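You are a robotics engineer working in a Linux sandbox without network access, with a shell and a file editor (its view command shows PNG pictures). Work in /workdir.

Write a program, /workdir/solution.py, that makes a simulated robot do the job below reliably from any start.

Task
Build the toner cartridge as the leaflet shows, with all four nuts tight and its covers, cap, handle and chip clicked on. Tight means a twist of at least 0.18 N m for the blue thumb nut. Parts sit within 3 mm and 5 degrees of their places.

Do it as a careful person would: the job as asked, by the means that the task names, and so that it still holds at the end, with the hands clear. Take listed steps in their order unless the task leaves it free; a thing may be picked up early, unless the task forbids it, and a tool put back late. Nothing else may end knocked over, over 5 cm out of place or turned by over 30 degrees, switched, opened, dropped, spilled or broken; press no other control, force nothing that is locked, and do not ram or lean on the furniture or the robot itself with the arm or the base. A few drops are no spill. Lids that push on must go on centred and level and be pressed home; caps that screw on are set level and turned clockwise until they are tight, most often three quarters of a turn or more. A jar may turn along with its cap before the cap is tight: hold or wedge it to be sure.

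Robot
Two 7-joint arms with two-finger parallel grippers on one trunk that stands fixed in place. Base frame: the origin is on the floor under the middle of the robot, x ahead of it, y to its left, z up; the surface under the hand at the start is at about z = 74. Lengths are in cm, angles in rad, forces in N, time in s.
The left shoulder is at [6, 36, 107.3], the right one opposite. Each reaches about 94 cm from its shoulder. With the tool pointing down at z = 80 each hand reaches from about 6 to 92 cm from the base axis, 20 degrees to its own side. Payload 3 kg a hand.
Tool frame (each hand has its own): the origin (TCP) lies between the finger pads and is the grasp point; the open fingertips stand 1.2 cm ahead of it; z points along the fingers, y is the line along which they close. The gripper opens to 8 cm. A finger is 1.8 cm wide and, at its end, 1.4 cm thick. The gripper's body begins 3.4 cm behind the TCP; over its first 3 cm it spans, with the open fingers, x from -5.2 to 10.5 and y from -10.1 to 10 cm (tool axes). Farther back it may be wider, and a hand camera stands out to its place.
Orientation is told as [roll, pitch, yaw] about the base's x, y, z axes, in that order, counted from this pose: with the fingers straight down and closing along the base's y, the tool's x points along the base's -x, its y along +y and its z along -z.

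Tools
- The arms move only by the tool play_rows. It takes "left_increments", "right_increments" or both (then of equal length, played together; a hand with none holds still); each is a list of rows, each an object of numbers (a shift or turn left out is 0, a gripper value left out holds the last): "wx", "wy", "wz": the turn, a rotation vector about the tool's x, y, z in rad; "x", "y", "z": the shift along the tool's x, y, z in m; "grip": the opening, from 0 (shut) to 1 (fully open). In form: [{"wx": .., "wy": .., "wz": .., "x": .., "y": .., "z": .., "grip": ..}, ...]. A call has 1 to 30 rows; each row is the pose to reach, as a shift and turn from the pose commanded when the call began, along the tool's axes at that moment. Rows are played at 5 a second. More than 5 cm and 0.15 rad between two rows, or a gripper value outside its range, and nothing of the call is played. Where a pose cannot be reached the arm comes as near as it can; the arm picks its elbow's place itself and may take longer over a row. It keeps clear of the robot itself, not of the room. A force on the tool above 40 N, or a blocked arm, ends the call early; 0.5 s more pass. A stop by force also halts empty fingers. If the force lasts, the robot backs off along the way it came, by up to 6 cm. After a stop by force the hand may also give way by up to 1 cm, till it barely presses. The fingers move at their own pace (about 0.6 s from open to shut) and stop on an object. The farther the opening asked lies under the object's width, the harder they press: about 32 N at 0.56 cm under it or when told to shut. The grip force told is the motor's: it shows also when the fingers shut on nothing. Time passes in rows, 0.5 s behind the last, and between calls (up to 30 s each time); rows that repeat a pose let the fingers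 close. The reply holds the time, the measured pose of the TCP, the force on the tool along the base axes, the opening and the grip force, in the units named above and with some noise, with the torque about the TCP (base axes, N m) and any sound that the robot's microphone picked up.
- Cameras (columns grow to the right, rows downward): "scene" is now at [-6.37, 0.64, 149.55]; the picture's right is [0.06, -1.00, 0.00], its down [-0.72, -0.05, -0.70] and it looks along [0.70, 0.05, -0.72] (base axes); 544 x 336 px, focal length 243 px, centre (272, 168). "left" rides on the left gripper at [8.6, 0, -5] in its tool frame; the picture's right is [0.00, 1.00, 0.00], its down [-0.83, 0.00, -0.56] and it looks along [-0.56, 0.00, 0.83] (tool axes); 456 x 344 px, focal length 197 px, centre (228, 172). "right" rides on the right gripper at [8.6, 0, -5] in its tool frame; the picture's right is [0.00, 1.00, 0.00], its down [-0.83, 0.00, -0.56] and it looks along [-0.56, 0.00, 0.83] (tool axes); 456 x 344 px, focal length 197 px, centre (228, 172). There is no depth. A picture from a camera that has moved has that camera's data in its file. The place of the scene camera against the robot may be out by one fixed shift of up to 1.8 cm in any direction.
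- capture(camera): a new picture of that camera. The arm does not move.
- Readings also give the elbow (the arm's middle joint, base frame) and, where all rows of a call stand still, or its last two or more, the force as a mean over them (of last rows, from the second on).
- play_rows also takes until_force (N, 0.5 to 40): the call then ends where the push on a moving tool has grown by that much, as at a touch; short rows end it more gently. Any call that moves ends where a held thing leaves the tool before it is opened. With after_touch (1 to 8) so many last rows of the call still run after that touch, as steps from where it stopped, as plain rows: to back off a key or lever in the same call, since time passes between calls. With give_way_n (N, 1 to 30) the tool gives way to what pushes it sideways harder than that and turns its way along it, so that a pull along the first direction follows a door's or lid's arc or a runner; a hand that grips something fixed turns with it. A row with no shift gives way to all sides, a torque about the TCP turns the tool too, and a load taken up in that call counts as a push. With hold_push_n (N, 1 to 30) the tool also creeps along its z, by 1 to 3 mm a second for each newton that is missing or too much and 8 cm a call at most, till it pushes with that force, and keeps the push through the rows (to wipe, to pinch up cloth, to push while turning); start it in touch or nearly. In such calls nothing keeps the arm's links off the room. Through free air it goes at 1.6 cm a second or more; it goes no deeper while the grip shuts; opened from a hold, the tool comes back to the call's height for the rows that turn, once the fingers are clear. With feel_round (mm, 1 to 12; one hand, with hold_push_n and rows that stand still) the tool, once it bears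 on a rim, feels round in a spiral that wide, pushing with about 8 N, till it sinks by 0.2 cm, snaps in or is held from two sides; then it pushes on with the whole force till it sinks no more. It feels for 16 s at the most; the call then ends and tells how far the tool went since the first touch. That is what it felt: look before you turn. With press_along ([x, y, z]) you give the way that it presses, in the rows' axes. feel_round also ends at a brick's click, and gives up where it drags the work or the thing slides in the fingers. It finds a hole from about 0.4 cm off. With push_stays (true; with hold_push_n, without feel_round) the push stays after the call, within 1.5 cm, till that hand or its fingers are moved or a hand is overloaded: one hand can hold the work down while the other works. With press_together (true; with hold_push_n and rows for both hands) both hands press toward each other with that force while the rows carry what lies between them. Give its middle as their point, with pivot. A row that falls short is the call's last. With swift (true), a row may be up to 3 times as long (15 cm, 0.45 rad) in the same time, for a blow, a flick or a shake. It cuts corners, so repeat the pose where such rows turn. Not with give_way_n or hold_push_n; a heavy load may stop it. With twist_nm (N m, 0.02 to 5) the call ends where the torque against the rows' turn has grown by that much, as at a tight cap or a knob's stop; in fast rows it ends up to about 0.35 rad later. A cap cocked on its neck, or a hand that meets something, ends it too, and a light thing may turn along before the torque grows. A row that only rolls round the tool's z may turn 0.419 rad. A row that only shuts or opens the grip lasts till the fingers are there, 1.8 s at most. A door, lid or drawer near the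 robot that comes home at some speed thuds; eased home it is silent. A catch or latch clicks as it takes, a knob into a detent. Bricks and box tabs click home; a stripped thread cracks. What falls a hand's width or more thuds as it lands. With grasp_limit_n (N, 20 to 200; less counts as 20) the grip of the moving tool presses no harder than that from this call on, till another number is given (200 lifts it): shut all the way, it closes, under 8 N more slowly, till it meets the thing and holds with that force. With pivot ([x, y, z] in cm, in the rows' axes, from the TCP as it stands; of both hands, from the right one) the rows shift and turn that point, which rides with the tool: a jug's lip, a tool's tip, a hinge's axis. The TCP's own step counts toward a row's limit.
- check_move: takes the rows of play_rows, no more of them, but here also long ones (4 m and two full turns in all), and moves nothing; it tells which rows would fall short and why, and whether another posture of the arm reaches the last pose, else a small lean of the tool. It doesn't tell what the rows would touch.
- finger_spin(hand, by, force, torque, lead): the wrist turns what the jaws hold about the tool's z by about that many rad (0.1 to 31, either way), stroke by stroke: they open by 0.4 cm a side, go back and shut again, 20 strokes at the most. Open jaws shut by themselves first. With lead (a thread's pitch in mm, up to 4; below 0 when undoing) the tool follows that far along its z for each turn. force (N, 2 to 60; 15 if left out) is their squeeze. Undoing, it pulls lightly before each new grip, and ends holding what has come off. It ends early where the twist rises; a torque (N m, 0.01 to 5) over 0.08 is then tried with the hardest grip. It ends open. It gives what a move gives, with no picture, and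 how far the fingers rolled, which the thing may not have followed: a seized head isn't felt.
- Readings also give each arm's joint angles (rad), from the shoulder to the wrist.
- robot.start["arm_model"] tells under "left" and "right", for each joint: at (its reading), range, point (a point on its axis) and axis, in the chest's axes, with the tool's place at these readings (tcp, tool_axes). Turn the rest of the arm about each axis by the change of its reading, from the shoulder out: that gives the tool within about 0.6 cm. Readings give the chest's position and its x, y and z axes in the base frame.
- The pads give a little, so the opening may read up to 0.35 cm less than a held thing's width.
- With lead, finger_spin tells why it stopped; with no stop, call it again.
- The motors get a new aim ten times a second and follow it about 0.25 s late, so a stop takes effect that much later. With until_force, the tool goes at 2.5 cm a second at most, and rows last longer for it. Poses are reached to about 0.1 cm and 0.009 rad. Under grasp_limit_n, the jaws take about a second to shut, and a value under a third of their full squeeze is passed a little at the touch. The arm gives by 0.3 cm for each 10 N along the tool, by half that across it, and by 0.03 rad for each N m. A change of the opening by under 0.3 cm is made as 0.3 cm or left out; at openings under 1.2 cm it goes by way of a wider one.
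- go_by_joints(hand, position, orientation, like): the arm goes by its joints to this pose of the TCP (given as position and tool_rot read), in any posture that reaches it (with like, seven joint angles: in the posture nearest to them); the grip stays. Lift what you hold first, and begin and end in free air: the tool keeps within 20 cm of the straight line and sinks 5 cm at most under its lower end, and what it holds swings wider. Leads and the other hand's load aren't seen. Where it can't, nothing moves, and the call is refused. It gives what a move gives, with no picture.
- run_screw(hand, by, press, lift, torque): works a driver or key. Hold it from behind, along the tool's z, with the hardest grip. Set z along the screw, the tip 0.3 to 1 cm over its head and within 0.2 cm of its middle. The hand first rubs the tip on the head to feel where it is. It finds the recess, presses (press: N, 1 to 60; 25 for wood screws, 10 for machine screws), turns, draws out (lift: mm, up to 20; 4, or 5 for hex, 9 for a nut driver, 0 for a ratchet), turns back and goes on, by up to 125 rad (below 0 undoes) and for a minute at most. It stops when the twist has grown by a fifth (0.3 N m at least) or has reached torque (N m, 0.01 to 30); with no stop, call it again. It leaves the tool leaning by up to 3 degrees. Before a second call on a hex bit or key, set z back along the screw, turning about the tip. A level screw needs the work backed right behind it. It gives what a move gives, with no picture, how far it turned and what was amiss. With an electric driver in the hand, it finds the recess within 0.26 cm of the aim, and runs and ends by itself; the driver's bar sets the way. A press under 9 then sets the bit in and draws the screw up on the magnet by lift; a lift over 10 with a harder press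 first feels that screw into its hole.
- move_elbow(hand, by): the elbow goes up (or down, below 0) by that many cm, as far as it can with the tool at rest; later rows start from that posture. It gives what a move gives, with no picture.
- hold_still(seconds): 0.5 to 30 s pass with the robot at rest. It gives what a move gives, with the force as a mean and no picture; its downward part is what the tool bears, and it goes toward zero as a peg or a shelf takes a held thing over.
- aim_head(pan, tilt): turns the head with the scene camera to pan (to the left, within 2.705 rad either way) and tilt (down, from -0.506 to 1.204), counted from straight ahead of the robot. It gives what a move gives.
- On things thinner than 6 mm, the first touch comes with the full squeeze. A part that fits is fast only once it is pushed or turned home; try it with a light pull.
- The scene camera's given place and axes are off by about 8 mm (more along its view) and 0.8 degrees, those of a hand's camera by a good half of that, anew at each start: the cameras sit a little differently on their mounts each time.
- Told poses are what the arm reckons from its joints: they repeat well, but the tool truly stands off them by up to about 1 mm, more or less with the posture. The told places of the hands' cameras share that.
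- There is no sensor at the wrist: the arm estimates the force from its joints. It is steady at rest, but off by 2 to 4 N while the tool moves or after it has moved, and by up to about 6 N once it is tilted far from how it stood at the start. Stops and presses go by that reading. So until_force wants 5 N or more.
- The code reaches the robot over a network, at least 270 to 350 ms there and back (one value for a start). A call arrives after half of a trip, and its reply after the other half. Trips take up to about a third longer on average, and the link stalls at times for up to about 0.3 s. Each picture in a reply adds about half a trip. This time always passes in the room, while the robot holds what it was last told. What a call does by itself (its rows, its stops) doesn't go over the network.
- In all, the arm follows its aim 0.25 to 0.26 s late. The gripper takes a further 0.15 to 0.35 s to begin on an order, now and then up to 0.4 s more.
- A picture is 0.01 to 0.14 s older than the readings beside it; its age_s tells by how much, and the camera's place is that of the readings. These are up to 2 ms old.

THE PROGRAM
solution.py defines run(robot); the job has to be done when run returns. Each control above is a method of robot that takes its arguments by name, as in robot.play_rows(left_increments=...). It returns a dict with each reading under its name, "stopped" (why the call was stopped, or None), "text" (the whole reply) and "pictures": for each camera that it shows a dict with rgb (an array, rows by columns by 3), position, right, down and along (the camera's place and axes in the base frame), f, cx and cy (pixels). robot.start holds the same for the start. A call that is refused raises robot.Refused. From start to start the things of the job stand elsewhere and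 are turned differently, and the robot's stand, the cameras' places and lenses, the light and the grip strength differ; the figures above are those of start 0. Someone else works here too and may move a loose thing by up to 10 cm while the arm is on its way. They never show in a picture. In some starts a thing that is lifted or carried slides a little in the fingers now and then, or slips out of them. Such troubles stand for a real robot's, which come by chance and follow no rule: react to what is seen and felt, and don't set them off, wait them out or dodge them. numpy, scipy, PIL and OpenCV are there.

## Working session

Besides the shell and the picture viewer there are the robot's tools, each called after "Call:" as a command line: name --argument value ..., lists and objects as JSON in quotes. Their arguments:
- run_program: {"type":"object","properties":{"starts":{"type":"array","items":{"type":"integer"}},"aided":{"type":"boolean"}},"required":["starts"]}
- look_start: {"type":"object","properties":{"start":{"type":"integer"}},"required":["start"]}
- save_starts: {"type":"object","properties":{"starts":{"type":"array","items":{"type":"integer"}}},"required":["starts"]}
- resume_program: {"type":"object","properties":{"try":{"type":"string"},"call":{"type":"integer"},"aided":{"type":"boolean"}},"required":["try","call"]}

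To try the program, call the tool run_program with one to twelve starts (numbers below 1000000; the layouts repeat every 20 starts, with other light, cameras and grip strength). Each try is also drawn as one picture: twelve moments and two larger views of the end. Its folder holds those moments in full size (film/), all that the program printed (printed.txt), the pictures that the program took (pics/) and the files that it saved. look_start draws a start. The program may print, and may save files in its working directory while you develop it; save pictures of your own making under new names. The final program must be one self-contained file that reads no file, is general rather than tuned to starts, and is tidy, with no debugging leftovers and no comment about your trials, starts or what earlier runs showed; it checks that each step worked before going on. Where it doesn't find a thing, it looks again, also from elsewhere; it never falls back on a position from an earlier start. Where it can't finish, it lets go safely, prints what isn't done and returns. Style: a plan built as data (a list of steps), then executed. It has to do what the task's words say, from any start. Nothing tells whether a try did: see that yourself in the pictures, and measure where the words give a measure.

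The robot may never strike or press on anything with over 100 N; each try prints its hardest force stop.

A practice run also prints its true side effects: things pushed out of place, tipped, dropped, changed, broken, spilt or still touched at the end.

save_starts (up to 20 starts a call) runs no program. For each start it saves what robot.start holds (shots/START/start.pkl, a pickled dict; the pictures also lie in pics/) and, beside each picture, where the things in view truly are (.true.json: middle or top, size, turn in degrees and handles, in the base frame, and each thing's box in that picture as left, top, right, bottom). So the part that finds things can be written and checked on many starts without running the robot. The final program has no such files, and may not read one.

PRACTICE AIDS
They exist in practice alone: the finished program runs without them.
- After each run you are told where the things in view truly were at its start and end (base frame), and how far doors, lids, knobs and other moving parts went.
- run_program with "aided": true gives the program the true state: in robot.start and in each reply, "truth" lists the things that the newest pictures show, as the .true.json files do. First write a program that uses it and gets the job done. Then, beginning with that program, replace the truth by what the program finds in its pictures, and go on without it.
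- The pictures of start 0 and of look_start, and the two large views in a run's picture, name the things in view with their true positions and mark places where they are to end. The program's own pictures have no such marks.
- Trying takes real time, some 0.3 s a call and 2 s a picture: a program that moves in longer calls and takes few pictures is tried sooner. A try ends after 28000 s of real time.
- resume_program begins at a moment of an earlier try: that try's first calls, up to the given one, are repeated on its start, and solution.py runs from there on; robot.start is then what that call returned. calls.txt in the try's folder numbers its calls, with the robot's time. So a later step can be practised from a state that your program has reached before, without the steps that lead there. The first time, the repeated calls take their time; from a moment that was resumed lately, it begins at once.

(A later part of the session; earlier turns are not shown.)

```bash
cd /workdir && cat src/50_arms.py src/60_world.py
```

```text
# ---------------------------------------------------------------- arms

ROW, ROW_UNITS = ("x", "y", "z", "wx", "wy", "wz"), np.repeat((100, 1), 3)


class Trouble(Exception):
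    """Something did not go as it should."""


class Unreached(Trouble):
    """An arm did not get to where it was sent."""


class Lost(Trouble):
    """A thing is nowhere to be seen."""


class Arm:
    """One arm: where it is, where it was told to be, what it holds, and its moves."""

    def __init__(self, robot, name, news):
        self.robot, self.name, self.news = robot, name, news
        self.side = 1 if name == "left" else -1
        self.shoulder = np.add(robot.start["chest position"], robot.start["arm_model"][name]["point"][0])
        self.home = tool_at((58, 52 * self.side, 97))
        self.aim = self.tool
        view = robot.start["pictures"][name]
        axes = Rotation.from_matrix(np.stack([view["right"], view["down"], view["along"]], 1)).as_matrix()
        self.mount, self.cast = inverse(self.tool) @ pose(view["position"], axes), None
        self.held, self.move, self.in_hand = None, None, None
        self.shunned, self.clicks, self.pressing = [], 0, False

    def reading(self, what):
        return self.news[f"{self.name}_{what}"]

    @property
    def tool(self):
        turn = Rotation.from_euler("xyz", self.reading("tool_rot")).as_matrix()
        return pose(self.reading("position"), turn) @ DOWNWARD

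    @property
    def opening(self):
        return round(self.reading("opening"), 1)

    def easiest_yaw(self, tools):
        """The yaw in the middle of the wrist's range at the tool's place."""
        offset = tools[..., :3, 3] - self.shoulder
        return np.arctan2(offset[..., 1], offset[..., 0]) - 0.785 * self.side

    def yaw(self, tools):
        middle = self.easiest_yaw(tools)
        yaw = np.arctan2(-tools[..., 1, 0] - tools[..., 0, 1], tools[..., 1, 1] - tools[..., 0, 0])
        return middle + wrap(yaw - middle)

    def spare(self, tools):
        """By how many cm the poses lie within the arm's reach and the wrist's range."""
        pointing = tools[..., :3, 2]
        wrist = tools[..., :3, 3] - 20.7 * pointing - self.shoulder
        along = (wrist * pointing).sum(-1)
        stretch = np.hypot(along, np.linalg.norm(wrist - along[..., None] * pointing, axis=-1) - 8.8)
        return np.minimum(71.9 - stretch, 20 * (2.65 - np.abs(self.yaw(tools) - self.easiest_yaw(tools))))

    def strain(self, tools, steepest=1.1):
        """How awkward the poses are for this arm; infinite where it can't take them."""
        spare, lean, roll = self.spare(tools), math.pi - slant(tools), np.abs(tools[..., 2, 1])
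        cost = (lean + 2 * roll + 0.15 * np.maximum(3 - spare, 0) + 0.05 * np.abs(self.yaw(tools) - self.yaw(self.aim))
                + 0.004 * apart(tools, self.aim)[0] + sum(2 * alike(tools, bad, 1.5, 0.35) for bad in self.shunned))
        return np.where((spare > 0.5) & (lean < steepest) & (roll < 0.4), cost, np.inf)

    def path(self, start, goal, step):
        """Tool poses, a row apart, from one pose to another."""
        a, b = (np.r_[f[:3, 3], self.yaw(f), twist(turn_between(-Z, f[:3, 2]))[3:]] for f in (start, goal))
        turn = abs(b[3] - a[3]) + np.linalg.norm(b[4:] - a[4:])
        count = max(1, math.ceil(max(np.linalg.norm(b[:3] - a[:3]) / step, turn / min(0.14, step / 12))))
        between = (a + (b - a) * (i + 1) / count for i in range(count))
        return [shift(*c[:3]) @ spin(c[4:]) @ spin(Z * c[3]) @ DOWNWARD for c in between]

    def call(self, control, **arguments):
        """Works one of the robot's controls and takes in the reply."""
        reply = getattr(self.robot, control)(**arguments)
        self.news.update(reply)
        self.clicks += any(sound in str(reply.get("heard")) for sound in ("snap", "click"))
        if self.held:
            self.held.frame = self.tool @ self.in_hand
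        return reply

    def rows(self, rows, **options):
        """Plays rows; returns why they were stopped, or None."""
        reply = self.call("play_rows", **{f"{self.name}_increments": rows}, **options)
        if reply["stopped"] or "hold_push_n" in options or any("out of reach" in key for key in reply):
            self.aim = self.tool
        else:
            last = np.array([rows[-1].get(key, 0) for key in ROW])
            self.aim = self.aim @ untwist(last * ROW_UNITS)
        if self.held and self.opening < max(self.move.grip.width - 0.7, 0.1):
            lost, self.held = self.held, None
            lost.frame = shift(z=TABLE + 1 - lost.shape.lowest(lost.frame)) @ lost.frame
            raise Trouble(f"the {lost.name} slipped out of the fingers")
        return reply["stopped"]

    def play(self, frames, opening=None, delay=0, **options):
        """Plays the poses as rows, with a new opening after so many of them; returns why they were stopped, or None."""
        while frames:
            steps = [twist(inverse(self.aim) @ frame) / ROW_UNITS for frame in frames[:30]]
            rows = [dict(zip(ROW, map(float, step)))
                    for step in itertools.takewhile(lambda s: np.linalg.norm(s[3:]) < 2.8, steps)]
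            if opening is not None and 0 <= delay < len(rows):
                rows[delay]["grip"] = min(opening / 8, 1.0)
            stopped = self.rows(rows, **options)
            if stopped or not alike(self.aim, frames[len(rows) - 1], 0.01, 0.001):
                return stopped or "fell short"
            frames, delay = frames[len(rows):], delay - len(rows)
        return None

    def open(self, opening):
        self.held = None
        self.play([self.aim], opening)

    def shut(self):
        self.play([self.aim], 0.0)

    def feel(self, goal, step, force):
        """Moves slowly to the goal; returns whether something stood in the way."""
        return bool(self.play(self.path(self.aim, goal, step), until_force=force))

    def press(self, force, **options):
        """Presses straight down with this force."""
        self.rows([{}] * 6, hold_push_n=force, press_along=(-self.aim[2, :3]).tolist(), **options)

    def trim(self):
        """In free air: takes what the tool stands off its aim as lasting."""
        error = twist(inverse(self.aim) @ self.tool)
        self.aim = self.aim @ untwist(error * (0.6 if np.linalg.norm(error[:3]) < 0.2 else 1))

    def go(self, legs, opening=None):
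        """Moves through free air, by legs: each a goal and the length of its rows. The fingers wait for the first."""
        frames, ends = [self.aim], []
        for goal, step in legs:
            frames += [] if alike(frames[-1], goal, 1e-3, 1e-4) else self.path(frames[-1], goal, step)
            ends.append(len(frames))
        stopped = self.play(frames[1:] + [goal], opening, max(ends[0] - 2, 0))
        self.trim()
        if not alike(self.tool, goal, 1.0, 0.06):
            self.shunned.append(goal)
            raise Unreached(f"the {self.name} arm did not get there ({stopped})")

    def settle(self, goal, step=1.5):
        """Moves through free air to just this pose."""
        for _ in range(2):
            if not alike(self.tool, goal, 0.06, 0.006):
                self.go([(goal, step)])

    def back_off(self, distance=2.5):
        """Draws the hand back along its fingers."""
        goal = self.tool @ shift(z=-distance)
        self.pressing = False
        self.play(self.path(self.aim, goal, 1.0) + [goal])
        self.trim()


# ---------------------------------------------------------------- what stands where

WORK_AREA = grid(np.arange(42, 96, 0.5), np.arange(-66, 70, 0.5))
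STANDING = ("housing", "rack", "mat", "tray")
ANY_LEVEL = (0.3, 1.5, 2.7, 4.0)
CRISP, SEEN, SURE, PLAIN = 0.55, 1.0, 1.35, 0.6
STANDING_PLAY = np.array([0.4, 0.4, 0.1, 0.003, 0.003, 0.03])


def levelled(frame):
    return flat(*frame[:2, 3], TABLE, heading(frame))


class Obstacles:
    """The table and the things (shape, pose) that a hand or a part has to keep clear of."""

    def __init__(self, things):
        self.broad = [(shape, inverse(frame)) for shape, frame in things if shape.step > 0.6]
        self.points = np.concatenate([np.zeros((0, 3))] + [
            apply(frame, np.r_[shape.lines[:, :3], shape.skin[:0 if shape.step > 0.6 else None, :3]])
            for shape, frame in things])

    def gap(self, shape, frame):
        """The room around a shape at this pose; of more than 2 cm nothing is told."""
        corners = apply(frame, shape.corners)
        low, high = corners.min(0) - 2, corners.max(0) + 2
        near = self.points[self.points[:, 2] > low[2]]
        near = near[((near > low) & (near < high)).all(1)]
        return min(low[2] + 2 - TABLE, shape.distance(apply(inverse(frame), near)).min(initial=2),
                   *(other.distance(apply(back, corners)).min() for other, back in self.broad))


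class World:
    """The robot's two arms, and the things as they were last seen."""

    def __init__(self, robot):
        self.robot, news = robot, dict(robot.start)
        self.arms = self.left, self.right = [Arm(robot, name, news) for name in ("left", "right")]
        self.standing, self.loose, self.mounted, self.clicked = {}, [], {}, set()

    @property
    def clock(self):
        return self.left.news["clock"]

    @property
    def housing(self):
        return self.standing["housing"]

    @property
    def bodies(self):
        return list(self.standing.values()) + self.loose

    @property
    def plates(self):
        return [body for body in self.standing.values() if body.shape.paint == "slate"]

    def others(self, *but):
        return [(body.shape, body.frame) for body in self.bodies if body not in but]

    def partner(self, arm):
        return self.right if arm is self.left else self.left

    def hand(self, arm):
        return hand_shape(arm.opening), arm.tool

    def assemble(self):
        """Makes the housing's shape that of all that is mounted so far."""
        self.housing.shape = housing_shape()
        for seat, height in self.mounted.items():
            self.housing.shape.add(KINDS[seat.name].shape, shift(z=height) @ seat.frame)

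    # ---- moving

    def room_for(self, arm, opening=None):
        """A function that tells the room around the arm's hand, and what it holds, at a pose of the tool."""
        obstacles = Obstacles(self.others(arm.held) + [self.hand(self.partner(arm))])
        load = [(hand_shape(max(arm.opening, round(opening or 0, 1))), np.eye(4))]
        load += [(arm.held.shape, arm.in_hand)] if arm.held else []
        return lambda tool: min(obstacles.gap(shape, tool @ frame) for shape, frame in load)

    def travel(self, arm, goal, opening=None):
        """Takes the hand up, across and down to the goal, by the lowest way that keeps clear."""
        if arm.pressing:
            arm.back_off()
        room, pace = self.room_for(arm, opening), 3.5 if arm.held else 4.5
        lowest = min(arm.aim[2, 3], goal[2, 3])
        ways = sorted(itertools.product(np.arange(0, 27, 1.5), (0, 8, 18)), key=sum)
        for rise, back in ways:
            up, over = (shift(z=max(lowest + rise - frame[2, 3], 0)) @ frame for frame in (arm.aim, goal))
            corners = [up, shift(-back) @ up, shift(-back) @ over, over] if back else [up, over]
            across = (frame for a, b in zip(corners, corners[1:]) for frame in arm.path(a, b, 3))
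            if all(room(frame) > 1.3 for frame in itertools.chain((over, up), across)):
                legs = [(up, 2)] + [(corner, pace) for corner in corners[1:]] + [(goal, 2)]
                return arm.go(legs, opening)
        raise Trouble(f"there is no free way for the {arm.name} hand")

    def park(self, arm):
        if not alike(arm.aim, arm.home, 2, 0.1):
            self.travel(arm, arm.home)

    # ---- looking

    def look(self, arm):
        data = arm.call("capture", camera=arm.name)["pictures"][arm.name]
        if arm.cast is None:
            arm.cast = colour_cast(data["rgb"])
        hands = [(hand_shape(arm.opening, False), arm.tool), self.hand(self.partner(arm))]
        return Picture(data, arm.tool @ arm.mount, arm.cast, hands)

    def view(self, arm, target, distance, yaw=0.0, pitch=0.0, aside=0.0):
        """A picture of the target, from as near to the given distance and side as the hand can go."""
        middle = arm.easiest_yaw(pose(target))
        tool = tool_at(target, middle + np.clip(wrap(yaw - middle), -2.4, 2.4), pitch)
        opening = None if arm.held else 8.0
        tool, room = tool @ pose(aside * Y - apply(arm.mount, distance * Z)), self.room_for(arm, opening)
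        for _ in range(60):
            if arm.spare(tool) < 1.5:
                tool = pose(unit(arm.shoulder - tool[:3, 3])) @ tool
            elif room(tool) < 1.9:
                tool = shift(-0.5, 0, 1) @ tool
        with contextlib.suppress(Unreached):
            self.travel(arm, tool, opening)
        return self.look(arm)

    def nearer_arm(self, point):
        return min(self.arms, key=lambda arm: np.linalg.norm(arm.shoulder - point))

    def vacancy(self, body):
        """A function that tells at which poses the body would not lie inside another."""
        solid = [(shape, inverse(frame)) for shape, frame in self.others(body)
                 if (shape.paint == "slate") == (body.shape.paint == "slate")]
        probes = body.shape.middle + np.outer(np.linspace(-0.35, 0.35, 5) * np.ptp(body.shape.corners[:, 0]), X)
        if body.name in STANDING:
            probes[:, 1] = np.array([-0.35, 0.35, 0, -0.35, 0.35]) * np.ptp(body.shape.corners[:, 1])

        def vacant(frames):
            points = apply_each(frames, probes).reshape(-1, 3)
            if body.name in STANDING:
                points[:, 2] = TABLE + 0.2
            inside = np.any([np.zeros(len(points))] + [s.distance(apply(back, points)) < 0.08 for s, back in solid], 0)
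            return inside.reshape(-1, 5).sum(1) < 2
        return vacant

    def spot(self, pictures, body, spots, levels):
        """The likeliest body like this one that the pictures show over the spots, apart from those already known."""
        kind, others, vacant, leeway = KINDS[body.name], self.others(body), self.vacancy(body), self.leeway(body)
        frames = guesses(pictures, kind, body.shape, spots, levels, vacant)
        found = pick_out(pictures, body.shape, frames, leeway, others, vacant, level=True)
        if found and body.name not in STANDING:
            found += pick_out(pictures, body.shape, np.array([b.frame for b in found] * 3), leeway, others, vacant)
        return right_way_round(pictures, kind, likeliest(pictures, kind, found, leeway, others), others)

    @staticmethod
    def leeway(body):
        """The steps by which a search shifts and turns a guess."""
        if body.name in STANDING:
            return np.array([1.2, 1.2, 0.3, 1e-4, 1e-4, 0.1])
        return KINDS[body.name].play(0.6, min(0.3, 1.0 / body.shape.radius))

    @staticmethod
    def adopt(body, found, enough=SEEN):
        """Takes over the pose of what was found, if that is convincing."""
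        if found is None or found.merit < enough:
            return False
        body.frame, body.match, body.rating = found.frame, found.match, found.rating
        return True

    def stood(self, pictures, body, frame, reaches=(3, 2, 1.5, 1.5)):
        """A standing body, fitted to the pictures from about this pose."""
        found = Body(body.shape, levelled(frame), STANDING_PLAY)
        fit(pictures, [found], self.others(body), reaches)
        found.rating = rating(pictures, body.shape, found.frame[None])[0]
        return found

    def track(self, picture, body):
        """Corrects a standing body's pose by a close picture; returns whether it still is about where it was."""
        near = self.stood([picture], body, body.frame)
        starts = [body.frame @ shift(y=y) for y in (0, -0.2, 0.2)]
        wide = max((self.stood([picture], body, start, (8, 5, 3, 2, 1.5, 1.5)) for start in starts),
                   key=lambda found: found.match)
        found = wide if wide.match > near.match + 0.02 else near
        return found.match > CRISP - 0.07 and alike(found.frame, body.frame, 0.7, 0.04) and self.adopt(body, found, 0)

    def refind_standing(self, pictures, body):
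        frames = improve(pictures, body.shape, np.array([levelled(body.frame)] * 10), self.leeway(body), level=True)
        kept, best = (self.stood(pictures, body, frame, (6, 4, 3, 2, 1.5)) for frame in (body.frame, frames[0]))
        if max(kept.merit, best.merit) < SURE:
            spots = WORK_AREA[np.linalg.norm(WORK_AREA - body.centre[:2], axis=1) < 14]
            far = self.spot(pictures, body, spots, [KINDS[body.name].level])
            best = best_of([best, far and self.stood(pictures, body, far.frame)])
        found = best if best.merit > kept.merit + 0.03 else kept
        return found.match > CRISP and self.adopt(body, found, 0.8)

    def refind(self, pictures, body):
        """Finds a body again, where it was or some way off; returns whether the pictures show it."""
        if body.name in STANDING:
            return self.refind_standing(pictures, body)
        kind, others, leeway = KINDS[body.name], self.others(body), self.leeway(body)
        kept = judged(pictures, body.shape, body.frame, 0.3 * leeway, others)
        found = [kept] + pick_out(pictures, body.shape, np.array([body.frame] * 10), leeway, others)
        kept, best = (likeliest(pictures, kind, bodies, 0.5 * leeway, others) for bodies in ([kept], found))
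        if kind.small or best.merit < SURE:
            spots = WORK_AREA[np.linalg.norm(WORK_AREA - body.centre[:2], axis=1) < (4 if kept.merit > SEEN else 14)]
            levels = ANY_LEVEL if kept.merit < SEEN else [body.shape.lowest(body.frame) - TABLE]
            best = best_of([best, self.spot(pictures, body, spots, levels)])
        best = kept if kept.merit + (0.02 if kind.small else 0.1) > best.merit else best
        return self.adopt(body, right_way_round(pictures, kind, best, others) if kind.dots else best)

    def oversee(self, arm):
        """Finds the housing anew, in a picture that shows all of it."""
        picture = self.view(arm, self.housing.centre, 25, 0, 0.3)
        if not self.refind([picture], self.housing):
            self.search(self.housing)

    def hover(self, arm, tool, opening):
        """Takes the hand to a pose given in the housing's frame, and sees from there where the housing is."""
        for again in (False, True):
            self.travel(arm, self.housing.frame @ tool, opening)
            if self.track(self.look(arm), self.housing) or again:
                return
            self.oversee(arm)

    def search(self, body):
        """Looks for a body all over the table, beginning where it was last seen."""
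        places = sorted(grid([56, 74], [-40, -14, 12, 38], [TABLE]), key=lambda p: np.linalg.norm(p - body.centre))
        levels = [KINDS[body.name].level] if body.name in STANDING else ANY_LEVEL
        for place in [np.r_[body.centre[:2], TABLE]] + places:
            arm = self.nearer_arm(place)
            self.park(self.partner(arm))
            pictures = [self.view(arm, place, 27, 0, 0.3, aside) for aside in (-6, 6)]
            spots = WORK_AREA[np.abs(WORK_AREA - place[:2]).max(1) < 22]
            if self.adopt(body, self.spot(pictures, body, spots, levels)):
                return
        raise Lost(f"the {body.name} is nowhere to be seen")

    def holds(self, pictures, arm, slides, doubt):
        """The held part fitted about where it was, and at its best if it may have slid between the pads.

        doubt: how much better it has to fit for each cm of a slide. Also gives by how much the slide wins.
        """
        part, kind, closing = arm.held, KINDS[arm.held.name], np.abs(arm.in_hand[1, :3]) > 0.7
        others, pads = self.others(part), np.c_[grid([-0.6, 0, 0.6], [0], [-0.3, 0.3, 0.9]), np.ones(9)]

        def gripped(frames):
            points = (inverse(frames) @ arm.tool @ pads.T).transpose(0, 2, 1)[..., :3]
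            gaps = part.shape.distance(points.reshape(-1, 3)).reshape(len(frames), -1).min(1)
            return gaps < part.shape.distance(apply(inverse(arm.in_hand), pads[:, :3])).min().clip(0) + 0.3

        def play(slide, turn):
            return kind.play(np.where(closing, 0.02, slide), np.where(closing, turn, 0.004))

        def gain(body):
            return body.merit - kept.merit - doubt * kind.travel(body.frame, kept.frame)

        starts = [part.frame @ shift(x / 10) for x in (range(-3, 4) if kind.round_axis == 0 else [0])]
        kept = best_of(judged(pictures, part.shape, frame, play(0.1, 0.015), others) for frame in starts)
        found, frames = [kept], np.array([part.frame] * 16)
        for slide in slides:
            if best_of(found).merit < SURE or slide < 1:
                turn = min(slide / 3, 1.5 * slide / part.shape.radius)
                found += pick_out(pictures, part.shape, frames, play(slide, turn), others, gripped)
        best = max(found, key=gain)
        return kept, best, gain(best)

    def check_hold(self, picture, arm, slides=(0.4, 1.2), least=0.1, suspect=False):
        """Finds how the held part sits in the fingers.

        A slide has to win by the least gain. Unless it shows plainly, the other hand looks too.
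        """
        part, other = arm.held, self.partner(arm)
        kept, best, gain = self.holds([picture], arm, slides, 0.25)
        if suspect or (least < gain < PLAIN and KINDS[part.name].travel(best.frame, kept.frame) > 0.3):
            try:
                pictures = [picture, self.view(other, part.centre, 32, -0.9 * other.side, -0.45)]
                kept, best, gain = self.holds(pictures, arm, slides, 0.15 if suspect else 0.25)
            finally:
                self.park(other)
        if gain < least or not self.adopt(part, best, SEEN - 0.1):
            self.adopt(part, kept, SEEN - 0.3)
        arm.in_hand = inverse(arm.tool) @ part.frame
```

```bash
cd /workdir && export OMP_NUM_THREADS=1 OPENBLAS_NUM_THREADS=1 && python3 ev.py 1.5 2 32_69 27 35 37
```

```text
(no output)
```

View /workdir/v/e.png

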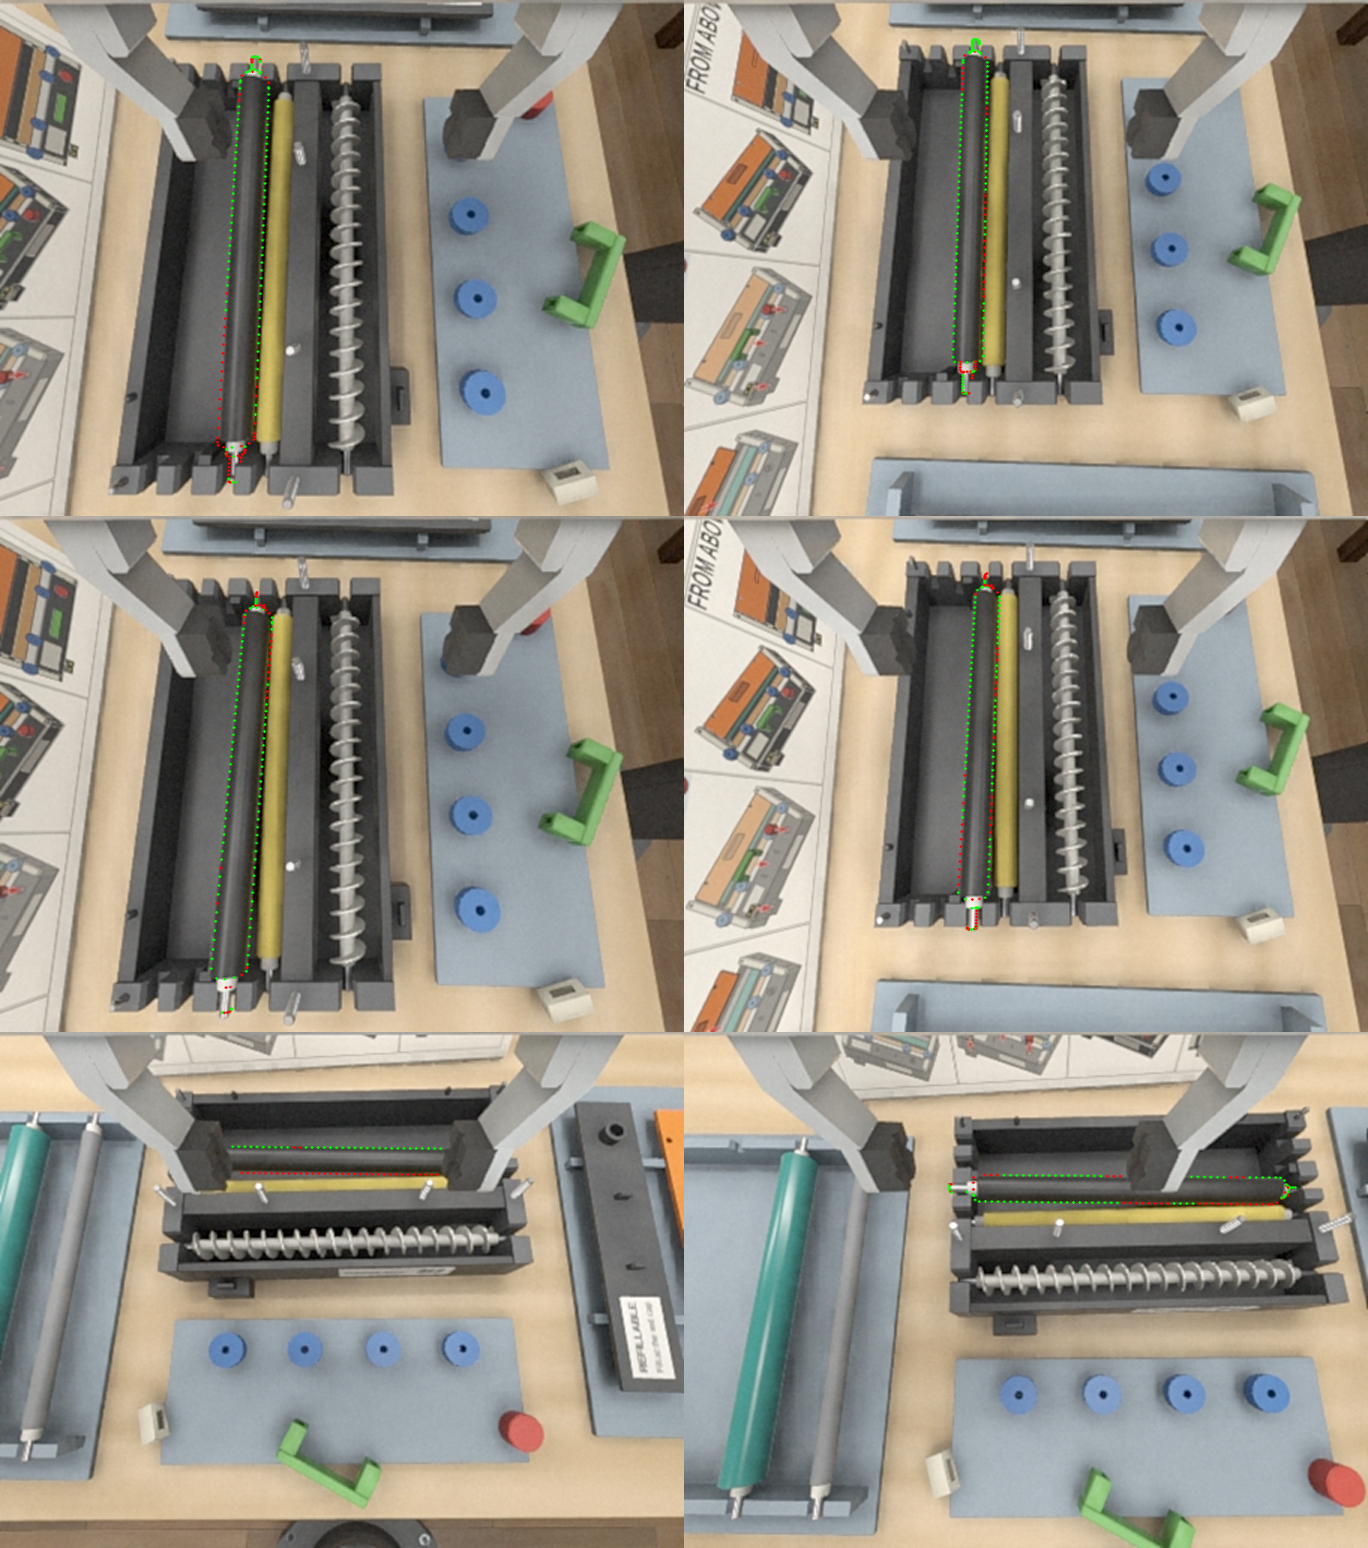

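```bash
cd /workdir && cat src/40_kinds.py src/45_search.py src/90_plan.py
```

```text
# ---------------------------------------------------------------- kinds of things, and how to hold them

DOWNWARD = pose(turn=np.diag([-1.0, 1.0, -1.0]))
ABOUT_FACE = spin(Z * math.pi)
UPRIGHT, ON_SIDE, OTHER_SIDE, UPSIDE_DOWN, ON_END = X * 0, X * HALF, X * -HALF, X * math.pi, Y * HALF


def tool_at(at, yaw=0.0, pitch=0.0):
    """A tool that points down; pitch lifts its camera."""
    return flat(*at, yaw) @ spin(Y * pitch) @ DOWNWARD


@dataclass(eq=False)
class Grip:
    """The tool's pose in a part's frame, how wide the part is there, and how poor a hold it is."""
    frame: np.ndarray
    width: float
    cost: float

    @property
    def to_take(self):
        return min(self.width + 1.4, 8.0)

    @property
    def to_leave(self):
        return max(self.width + 0.6, 1.5)


def from_above(x, y, tips, yaws, width, cost=0.0):
    """Grips on an upright part, with the fingertips down to the given height."""
    return [Grip(tool_at((x, y, tips + TIP * math.cos(pitch) + 0.9 * abs(math.sin(pitch))), yaw, pitch), width,
                 cost + abs(pitch)) for yaw in yaws for pitch in np.arange(-4, 7) / 10]


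def all_round(closing, width, across, heights, cost=0.0):
    """Grips from every side on a small part; the fingers close along its x or y on a face of the given extent."""
    spans = [[0], spaced(-across / 2, across / 2, 0.15)]
    face = grid(spans[closing], spans[1 - closing], spaced(*heights, 0.15))
    yaws = np.array([0, math.pi]) + (HALF if closing == 0 else 0)
    offsets = pose(grid([-0.7, -0.4, 0, 0.4, 0.7], [0], [0, -0.25, -0.5, -0.75, -1.0]))
    frames = np.concatenate([tool_at(face.mean(0), yaw, pitch) @ offsets
                             for yaw in yaws for pitch in np.arange(-24, 24) * math.pi / 24])
    on_pad = np.einsum("gij,pj->gpi", inverse(frames)[:, [0, 2]], np.c_[face, np.ones(len(face))])
    cover = (np.abs(on_pad - [0, 0.25]) < 0.85).all(2).mean(1)
    cover = cover / cover.max() - 0.3 * np.abs(on_pad[..., 0].mean(1))
    return [Grip(frame, width, cost + 1 - share) for frame, share in zip(frames, cover) if share > 0.2]


@dataclass(eq=False)
class Kind:
    """What is known of a kind of thing.

    level: how high above the table its lowest point is likely to be. rests: the turns in which it
    may lie. round_axis: an axis about which it may turn unseen. twin: whether it is the same when
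    turned end for end. mistaken: a half turn after which it only looks much the same. dots: dark
    spots on its top that tell these two poses apart. sway: the tilt from which it still falls back
    upright.
    """
    shape: Shape
    level: float
    grips: list = ()
    rests: tuple = (UPRIGHT,)
    round_axis: int = None
    twin: bool = True
    mistaken: np.ndarray = None
    dots: tuple = ()
    sway: float = 0.4

    @property
    def small(self):
        return self.shape.radius < 5

    def lying(self, rest):
        """Its pose in one of its rests, with its middle over the origin and its lowest point there."""
        turned = spin(rest) @ shift(*-self.shape.middle)
        return shift(z=-self.shape.lowest(turned)) @ turned

    def at_rest(self, frame):
        """The pose, tipped into the nearest of its rests."""
        up, ups = frame[2, :3], spin(np.array(self.rests))[:, 2, :3]
        if self.round_axis is not None:
            along, parts = np.eye(3)[self.round_axis], ups[:, self.round_axis]
            ups = np.outer(parts, along) + np.outer(np.sqrt(1 - parts ** 2), unit(up * (1 - along)))
        middle = shift(*self.shape.middle)
        return frame @ middle @ turn_between(ups[(ups @ up).argmax()], up) @ inverse(middle)

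    def is_resting(self, frame):
        return bool(alike(frame, self.at_rest(frame), 1, 0.003))

    def play(self, shifts, turns):
        play = np.r_[np.ones(3) * shifts, np.ones(3) * turns]
        if self.round_axis is not None:
            play[3 + self.round_axis] = 1e-4
        return play

    def same_as(self, frame):
        """The poses that can't be told from this one."""
        if self.round_axis == 2:
            level = math.atan2(frame[2, 1], frame[2, 0]) + HALF
            return frame @ spin(np.outer(level + np.arange(24) * math.pi / 12, Z))
        frames = np.array([frame, frame @ ABOUT_FACE] if self.twin else [frame])
        if self.round_axis == 0:
            rolls = np.arange(-3, 4) / 10
            return np.concatenate([f @ spin(np.outer(rolls - math.atan2(f[2, 1], f[2, 2]), X)) for f in frames])
        return frames

    def off(self, frame, goal):
        """How far a thing is from a goal, and by what angle it is turned from it."""
        error = inverse(goal) @ frame
        distance = np.linalg.norm(apply(error, self.shape.middle) - self.shape.middle)
        if self.round_axis is None:
            return distance, apart(self.same_as(error), np.eye(4))[1].min()
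        along = error[self.round_axis, self.round_axis]
        return distance, math.acos(min(abs(along) if self.round_axis == 0 else along, 1))

    def travel(self, frame, goal):
        """About how far the ends of a thing move between two poses."""
        distance, angle = self.off(frame, goal)
        return distance + angle * self.shape.radius


def spare_grips(xs, tips, width):
    """Grips across a long part, for when the usual ones can't be had."""
    return [grip for x in xs for grip in from_above(x, 0, tips, [0], width, 1.5 + 0.1 * abs(x) + 0.5 * (x > 0))]


def lying_grips(z, width, half):
    """Grips on the top and the foot of a small part that lies on its side, to move it to a freer place."""
    return [Grip(shift(z=z) @ spin(-rest) @ grip.frame, width, grip.cost + 1)
            for rest in (ON_SIDE, OTHER_SIDE) for grip in from_above(0, 0, 0.15 - half, (0, math.pi), width)]


def roller_kind(paint, radius, core=None):
    """The auger is held by its flights and seen by its core."""
    grips = from_above(-4.4, 0, -0.45, [0], 2 * radius) + spare_grips((-9, -7, -2, 0, 4, 8), -0.45, 2 * radius)
    return Kind(roller_shape(paint, core or radius), NOTCH - (core or radius), grips, round_axis=0)


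LENGTHWISE, CROSSWISE = (-HALF, HALF), (0, math.pi)
KINDS = {
    "mat": Kind(mat_shape(), 0.03),
    "rack": Kind(rack_shape(), 0.03),
    "tray": Kind(tray_shape(), 0.03),
    "housing": Kind(housing_shape(), 0.0, from_above(-7.55, 0, 2.2, LENGTHWISE, 0.57),
                    twin=False, mistaken=ABOUT_FACE),
    "auger": roller_kind("white", 1.05, 0.455),
    "supply": roller_kind("yellow", 0.8),
    "developer": roller_kind("black", 1.0),
    "charge": roller_kind("grey", 0.65),
    "drum": roller_kind("teal", 1.2),
    "bar": Kind(bar_shape(), RAIL, from_above(3.2, 0, 0.15, [0], 1.4) + from_above(0.8, 0, 0.15, CROSSWISE, 1.4, 0.4)
                + spare_grips((-5.5, 5.2), 0.15, 1.4),
                twin=False, mistaken=ABOUT_FACE, dots=tuple((x, 0, 0.79) for x in BAR_HOLES)),
    "lid": Kind(lid_shape(), RAIL, from_above(0, 0, 0.92, LENGTHWISE, 6.4), twin=False, mistaken=ABOUT_FACE),
    "metering": Kind(metering_shape(), RAIL, from_above(0, 0, 0.24, CROSSWISE, 1.4)
                     + spare_grips((-9.5, -3.5, 3.5, 9.5), 0.24, 1.4), twin=False, mistaken=ABOUT_FACE),
    "guard": Kind(guard_shape(), RAIL,
                  from_above(0, -0.05, 0.45, LENGTHWISE, 5.94) + from_above(0, -0.05, 0.45, CROSSWISE, 0.5, 0.3),
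                  twin=False, mistaken=ABOUT_FACE, dots=((-9, 2.09, 0.26), (9, 2.09, 0.26))),
    "nut": Kind(nut_shape(), 0.4, all_round(0, 2.6, 0.9, (0.5, 1.5)) + lying_grips(0.75, 1.5, 1.3),
                (UPRIGHT, X * 0.69, ON_SIDE, UPSIDE_DOWN), round_axis=2),
    "cap": Kind(cap_shape(), 0.4, all_round(0, 2.58, 0.9, (0, 1.42)) + lying_grips(0.71, 1.42, 1.29),
                (UPRIGHT, X * 0.35, ON_SIDE, UPSIDE_DOWN), round_axis=2),
    "chip": Kind(chip_shape(), 0.4,
                 all_round(0, 2.58, 1.12, (0, 1.48)) + all_round(1, 1.12, 2.58, (0, 1.48))
                 + lying_grips(0.74, 1.48, 0.56), (UPRIGHT, ON_SIDE, OTHER_SIDE, UPSIDE_DOWN, ON_END),
                 mistaken=spin(UPSIDE_DOWN), dots=((0, 0, 1.48),)),
    "handle": Kind(handle_shape(), 0.4,
                   from_above(0, 0, 1.3, CROSSWISE, 1.48) + all_round(0, 7.16, 1.56, (0.6, 2.75))
                   + lying_grips(2.4, 0.7, 0.78), (UPRIGHT, ON_SIDE, OTHER_SIDE, UPSIDE_DOWN), sway=0.2),
}


# ---------------------------------------------------------------- searching pictures for things

def guesses(pictures, kind, shape, spots, levels, vacant, count=40):
    """The likeliest poses of a thing that lies on one of the levels, over one of the spots (x, y)."""
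    paint, radius = PAINTS.index(shape.paint), shape.radius
    own = shape.skin[shape.skin[:, 3] == paint, :3]
    anchor = np.r_[own[np.linalg.norm(own - shape.middle, axis=1).argmin()], 1]
    yaws = spaced(0, math.pi if kind.twin and len(kind.rests) == 1 else 2 * math.pi, np.clip(1.2 / radius, 0.1, 0.5))
    turned = np.concatenate([spin(np.outer(yaws, Z)) @ kind.lying(rest) for rest in kind.rests])
    turned[:, :2, 3] -= (turned @ anchor)[:, :2]
    blur, least = (10, 0.05) if shape.paint == "slate" else (1.2, 0.3)
    seeds = []
    for level in levels:
        points = np.c_[spots, np.full(len(spots), TABLE + level + (turned @ anchor)[:, 2].mean())]
        seen = np.array([p.sample(p.project(points), p.evidence(blur)[..., [paint, -1]]) for p in pictures])
        likely = (seen[..., 0] * seen[..., 1]).sum(0) >= least * seen[..., 1].sum(0)
        likely &= seen[..., 1].any(0) | (radius > 12) & np.any([p.inside(p.project(points)) for p in pictures], 0)
        seeds += [(x, y, TABLE + level) for x, y in spots[likely]]
    if not seeds:
        return np.zeros((0, 4, 4))
    frames = (pose(RANDOM.permutation(seeds)[:30000 // len(turned)])[:, None] @ turned).reshape(-1, 4, 4)
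    frames = frames[np.argsort(-sum(picture.rate(shape, frames, 2.5, skip=3)[0] for picture in pictures))[:3000]]
    cells = np.c_[frames[:, :2, 3] / min(radius, 2.5), 2 * frames[:, :3, 0], 1.4 * frames[:, :3, 2]].round()
    frames = frames[np.sort(np.unique(cells, axis=0, return_index=True)[1])]
    return frames[vacant(frames)][:count]


def rating(pictures, shape, frames, blur=0.7):
    """The mean rating of poses over the pictures, each counted by how much of the shape it shows."""
    merits, shares = np.array([picture.rate(shape, frames, blur) for picture in pictures]).transpose(1, 0, 2)
    return merits.sum(0) / np.maximum(shares.sum(0).max(), 1)


def improve(pictures, shape, frames, play, vacant=None, level=False, rounds=14):
    """Lets each guess wander, by ever smaller steps, to where it rates best; gives the best first.

    A level guess turns only about the vertical.
    """
    centre = shift(*shape.middle)
    for i in range(rounds):
        if not len(frames):
            break
        scale, blur = 0.1 ** (i / rounds), (2.5, 1.2, 0.7)[3 * i // rounds]
        steps = RANDOM.normal(size=(len(frames), 32, 6)) * (RANDOM.random((len(frames), 32, 6)) < 0.45)
        steps[:, 0] = 0
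        upright = steps[..., 3:4] * frames[:, None, 2, :3] * play[3:].max()
        steps = np.concatenate([steps[..., :3] * play[:3], upright if level else steps[..., 3:] * play[3:]], -1)
        tries = np.repeat(frames, 32, 0) @ centre @ untwist(steps.reshape(-1, 6) * scale) @ inverse(centre)
        merits = rating(pictures, shape, tries, blur).reshape(-1, 32)
        order = np.argsort(-merits.max(1))[:max(8, int(0.85 * len(frames)))]
        frames = tries.reshape(-1, 32, 4, 4)[order, merits.argmax(1)[order]]
        frames = frames[vacant(frames)] if vacant else frames
    return frames


def judged(pictures, shape, frame, play, others, level=False):
    """A Body fitted to the pictures from this pose, with its match and rating."""
    play = np.minimum(play, np.repeat((0.4, 0.15), 3))
    if level:
        play[3:] = np.maximum(play[3:] * np.abs(frame[2, :3]), 1e-4)
    body = Body(shape, frame, play)
    fit(pictures, [body], others)
    body.rating = rating(pictures, shape, body.frame[None])[0]
    return body


def pick_out(pictures, shape, frames, play, others, vacant=None, level=False):
    """Improves guessed poses, and fits the best few that differ."""
    distinct = []
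    for frame in improve(pictures, shape, frames, play, vacant, level):
        if len(distinct) < 4 and not any(alike(frame, other, 0.25, 0.08) for other in distinct):
            distinct.append(frame)
    return [judged(pictures, shape, frame, play, others, level) for frame in distinct]


def likeliest(pictures, kind, bodies, play, others):
    """The best of the bodies. One that lies in none of its rests has to be clearly better than one
    that does, and much better if there is nothing near it to lean on."""
    best = best_of(bodies)
    if best is None:
        return None
    resting = [body for body in bodies if kind.is_resting(body.frame)]
    if best not in resting:
        resting += pick_out(pictures, best.shape, np.array([kind.at_rest(best.frame)] * 8), play, others, level=True)
    props = np.concatenate([np.zeros((0, 3))] + [apply(frame, shape.lines[:, :3]) for shape, frame in others])
    props = props[props[:, 2] > best.shape.lowest(best.frame) + 0.2]
    leans = best.shape.distance(apply(inverse(best.frame), props)).min(initial=9) < 0.7
    return best_of(resting) if best_of(resting).merit + (0.1 if leans else 0.6) > best.merit else best


def best_of(bodies):
    return max(filter(None, bodies), key=lambda body: body.merit, default=None)


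def right_way_round(pictures, kind, body, others):
    """The body, or the pose that it is easily mistaken for, if that explains the pictures better."""
    if body is None or kind.mistaken is None:
        return body
    middle = shift(*body.shape.middle)
    turned = body.frame @ middle @ kind.mistaken @ inverse(middle)
    if kind.dots and dots_seen(pictures, kind, turned) <= dots_seen(pictures, kind, body.frame):
        return body
    level = kind.is_resting(body.frame)
    found = pick_out(pictures, body.shape, np.array([turned] * 12), 2 * body.play, others, level=level)
    return best_of(found + [judged(pictures, body.shape, turned, body.play, others, level) if kind.dots else body])


def dots_seen(pictures, kind, frame):
    """Above zero if the places of a thing's dots are clearly darker than their surroundings."""
    total = 0.0
    for picture, dot in itertools.product(pictures, kind.dots):
        points = apply(frame, dot + np.outer([0, -0.6, 0.6], X))
        if picture.shows(points).all() and unit(picture.eye - points[0]) @ frame[:3, 2] > 0.15:
            light = np.log(picture.sample(picture.project(points)) + 8)[:, 0]
            total += light[1:].mean() - light[0] - 0.2
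    return total


# ---------------------------------------------------------------- the plan

def roller_seat(name):
    """There is no room for fingers beside a seated roller: it is let go in the mouth of its slots."""
    x, bottom = SLOTS[name]
    mouth = END_WALL + 0.03 - bottom
    return Seat(name, flat(x, 0, bottom + 0.3, -HALF), (mouth + 0.5,), mouth)


def bar_seat(y):
    return Seat("bar", shift(0.31, y, END_WALL), (2.45, 1.15), 0.15, seek=swing)


def nut_seat(y):
    return Seat("nut", shift(STUD_X, y, 4.2 if abs(y) < 10 else 4.6), (1.6,), 0.75, rest=0.62, seek=feel_round)


LID = Seat("lid", flat(HOPPER_X, 0, 3.2, -HALF), (0.8,), 0.1, seek=feel_round,
           presses=([(0, 0, 0.8)], [(-6, -0.3, 0.8)], [(6, -0.3, 0.8)]))
METERING = Seat("metering", flat(STUD_X, 0, WALL, -HALF), (2.2,), 0.25, seek=feel_round)
NUTS = [nut_seat(y) for y in (-6.2, -13.3, 6.2, 13.3)]
GUARD = Seat("guard", flat(5.21, 0, WALL, -HALF), (0.8,), 0.12, seek=feel_round,
             presses=([(0, 2.0, 0.26)], [(-6.5, 2.0, 0.26)], [(6.5, 2.0, 0.26)]))
CHIP = Seat("chip", flat(-8.73, 9.53, 1.53, -HALF), (1.15,), 0.3, seek=feel_round,
            presses=([(0, -0.3, 1.48), (0, -0.6, 1.48)],))
HANDLE = Seat("handle", flat(HOPPER_X, 0, 4.0, -HALF), (1.15,), 0.12, seek=feel_round, presses=([(0, 0, 2.75)],))
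CAP = Seat("cap", shift(HOPPER_X, -8.8, 4.0), (1.2,), 0.12, seek=feel_round, presses=([(0, 0, 1.42)],))


class Step(NamedTuple):
    """Steps of one stage are shown in one picture of the leaflet, and may be done in any order."""
    stage: int
    title: str
    skill: Callable
    arguments: tuple = ()


PLAN = [
    Step(0, "find the parts", survey),
    Step(1, "set the housing within reach", draw_near),
    Step(2, "lay in the auger", mount, (roller_seat("auger"),)),
    Step(2, "lay in the supply roller", mount, (roller_seat("supply"),)),
    Step(3, "lay in the developer roller", mount, (roller_seat("developer"),)),
    Step(3, "lay in the charge roller", mount, (roller_seat("charge"),)),
    Step(4, "lay in the drum", mount, (roller_seat("drum"),)),
    Step(5, "put on the left bearing bar", mount, (bar_seat(13.3),)),
    Step(5, "put on the right bearing bar", mount, (bar_seat(-13.3),)),
    Step(6, "click on the hopper lid", mount, (LID,)),
    Step(7, "put on the metering bar", mount, (METERING,)),
    *[Step(8, f"put on nut {i}", mount, (seat,)) for i, seat in enumerate(NUTS, 1)],
    *[Step(9, f"tighten nut {i}", tighten, (seat,)) for i, seat in enumerate(NUTS, 1)],
    Step(10, "click on the drum guard", mount, (GUARD,)),
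    Step(11, "click on the chip", mount, (CHIP,)),
    Step(11, "click on the handle", mount, (HANDLE,)),
    Step(11, "click on the cap", mount, (CAP,)),
]


def carry_out(world, plan, tries=3):
    """Does the steps stage by stage; one that fails waits for the rest of its stage. Gives those not done."""
    todo, failures = list(plan), dict.fromkeys(plan, 0)
    while todo:
        step = min((step for step in todo if step.stage == todo[0].stage), key=failures.get)
        if failures[step] == tries:
            break
        try:
            step.skill(world, *step.arguments)
        except (Trouble, world.robot.Refused) as trouble:
            print(f"Could not {step.title}: {trouble}.")
            failures[step] += 1
            recover(world)
        else:
            print(f"Done: {step.title}.")
            todo.remove(step)
    return todo


def run(robot):
    world = World(robot)
    left_undone = carry_out(world, PLAN)
    recover(world)
    for arm in world.arms:
        with contextlib.suppress(Trouble):
            world.park(arm)
    if left_undone:
        print(f"Not done: {'; '.join(step.title for step in left_undone)}.")
```

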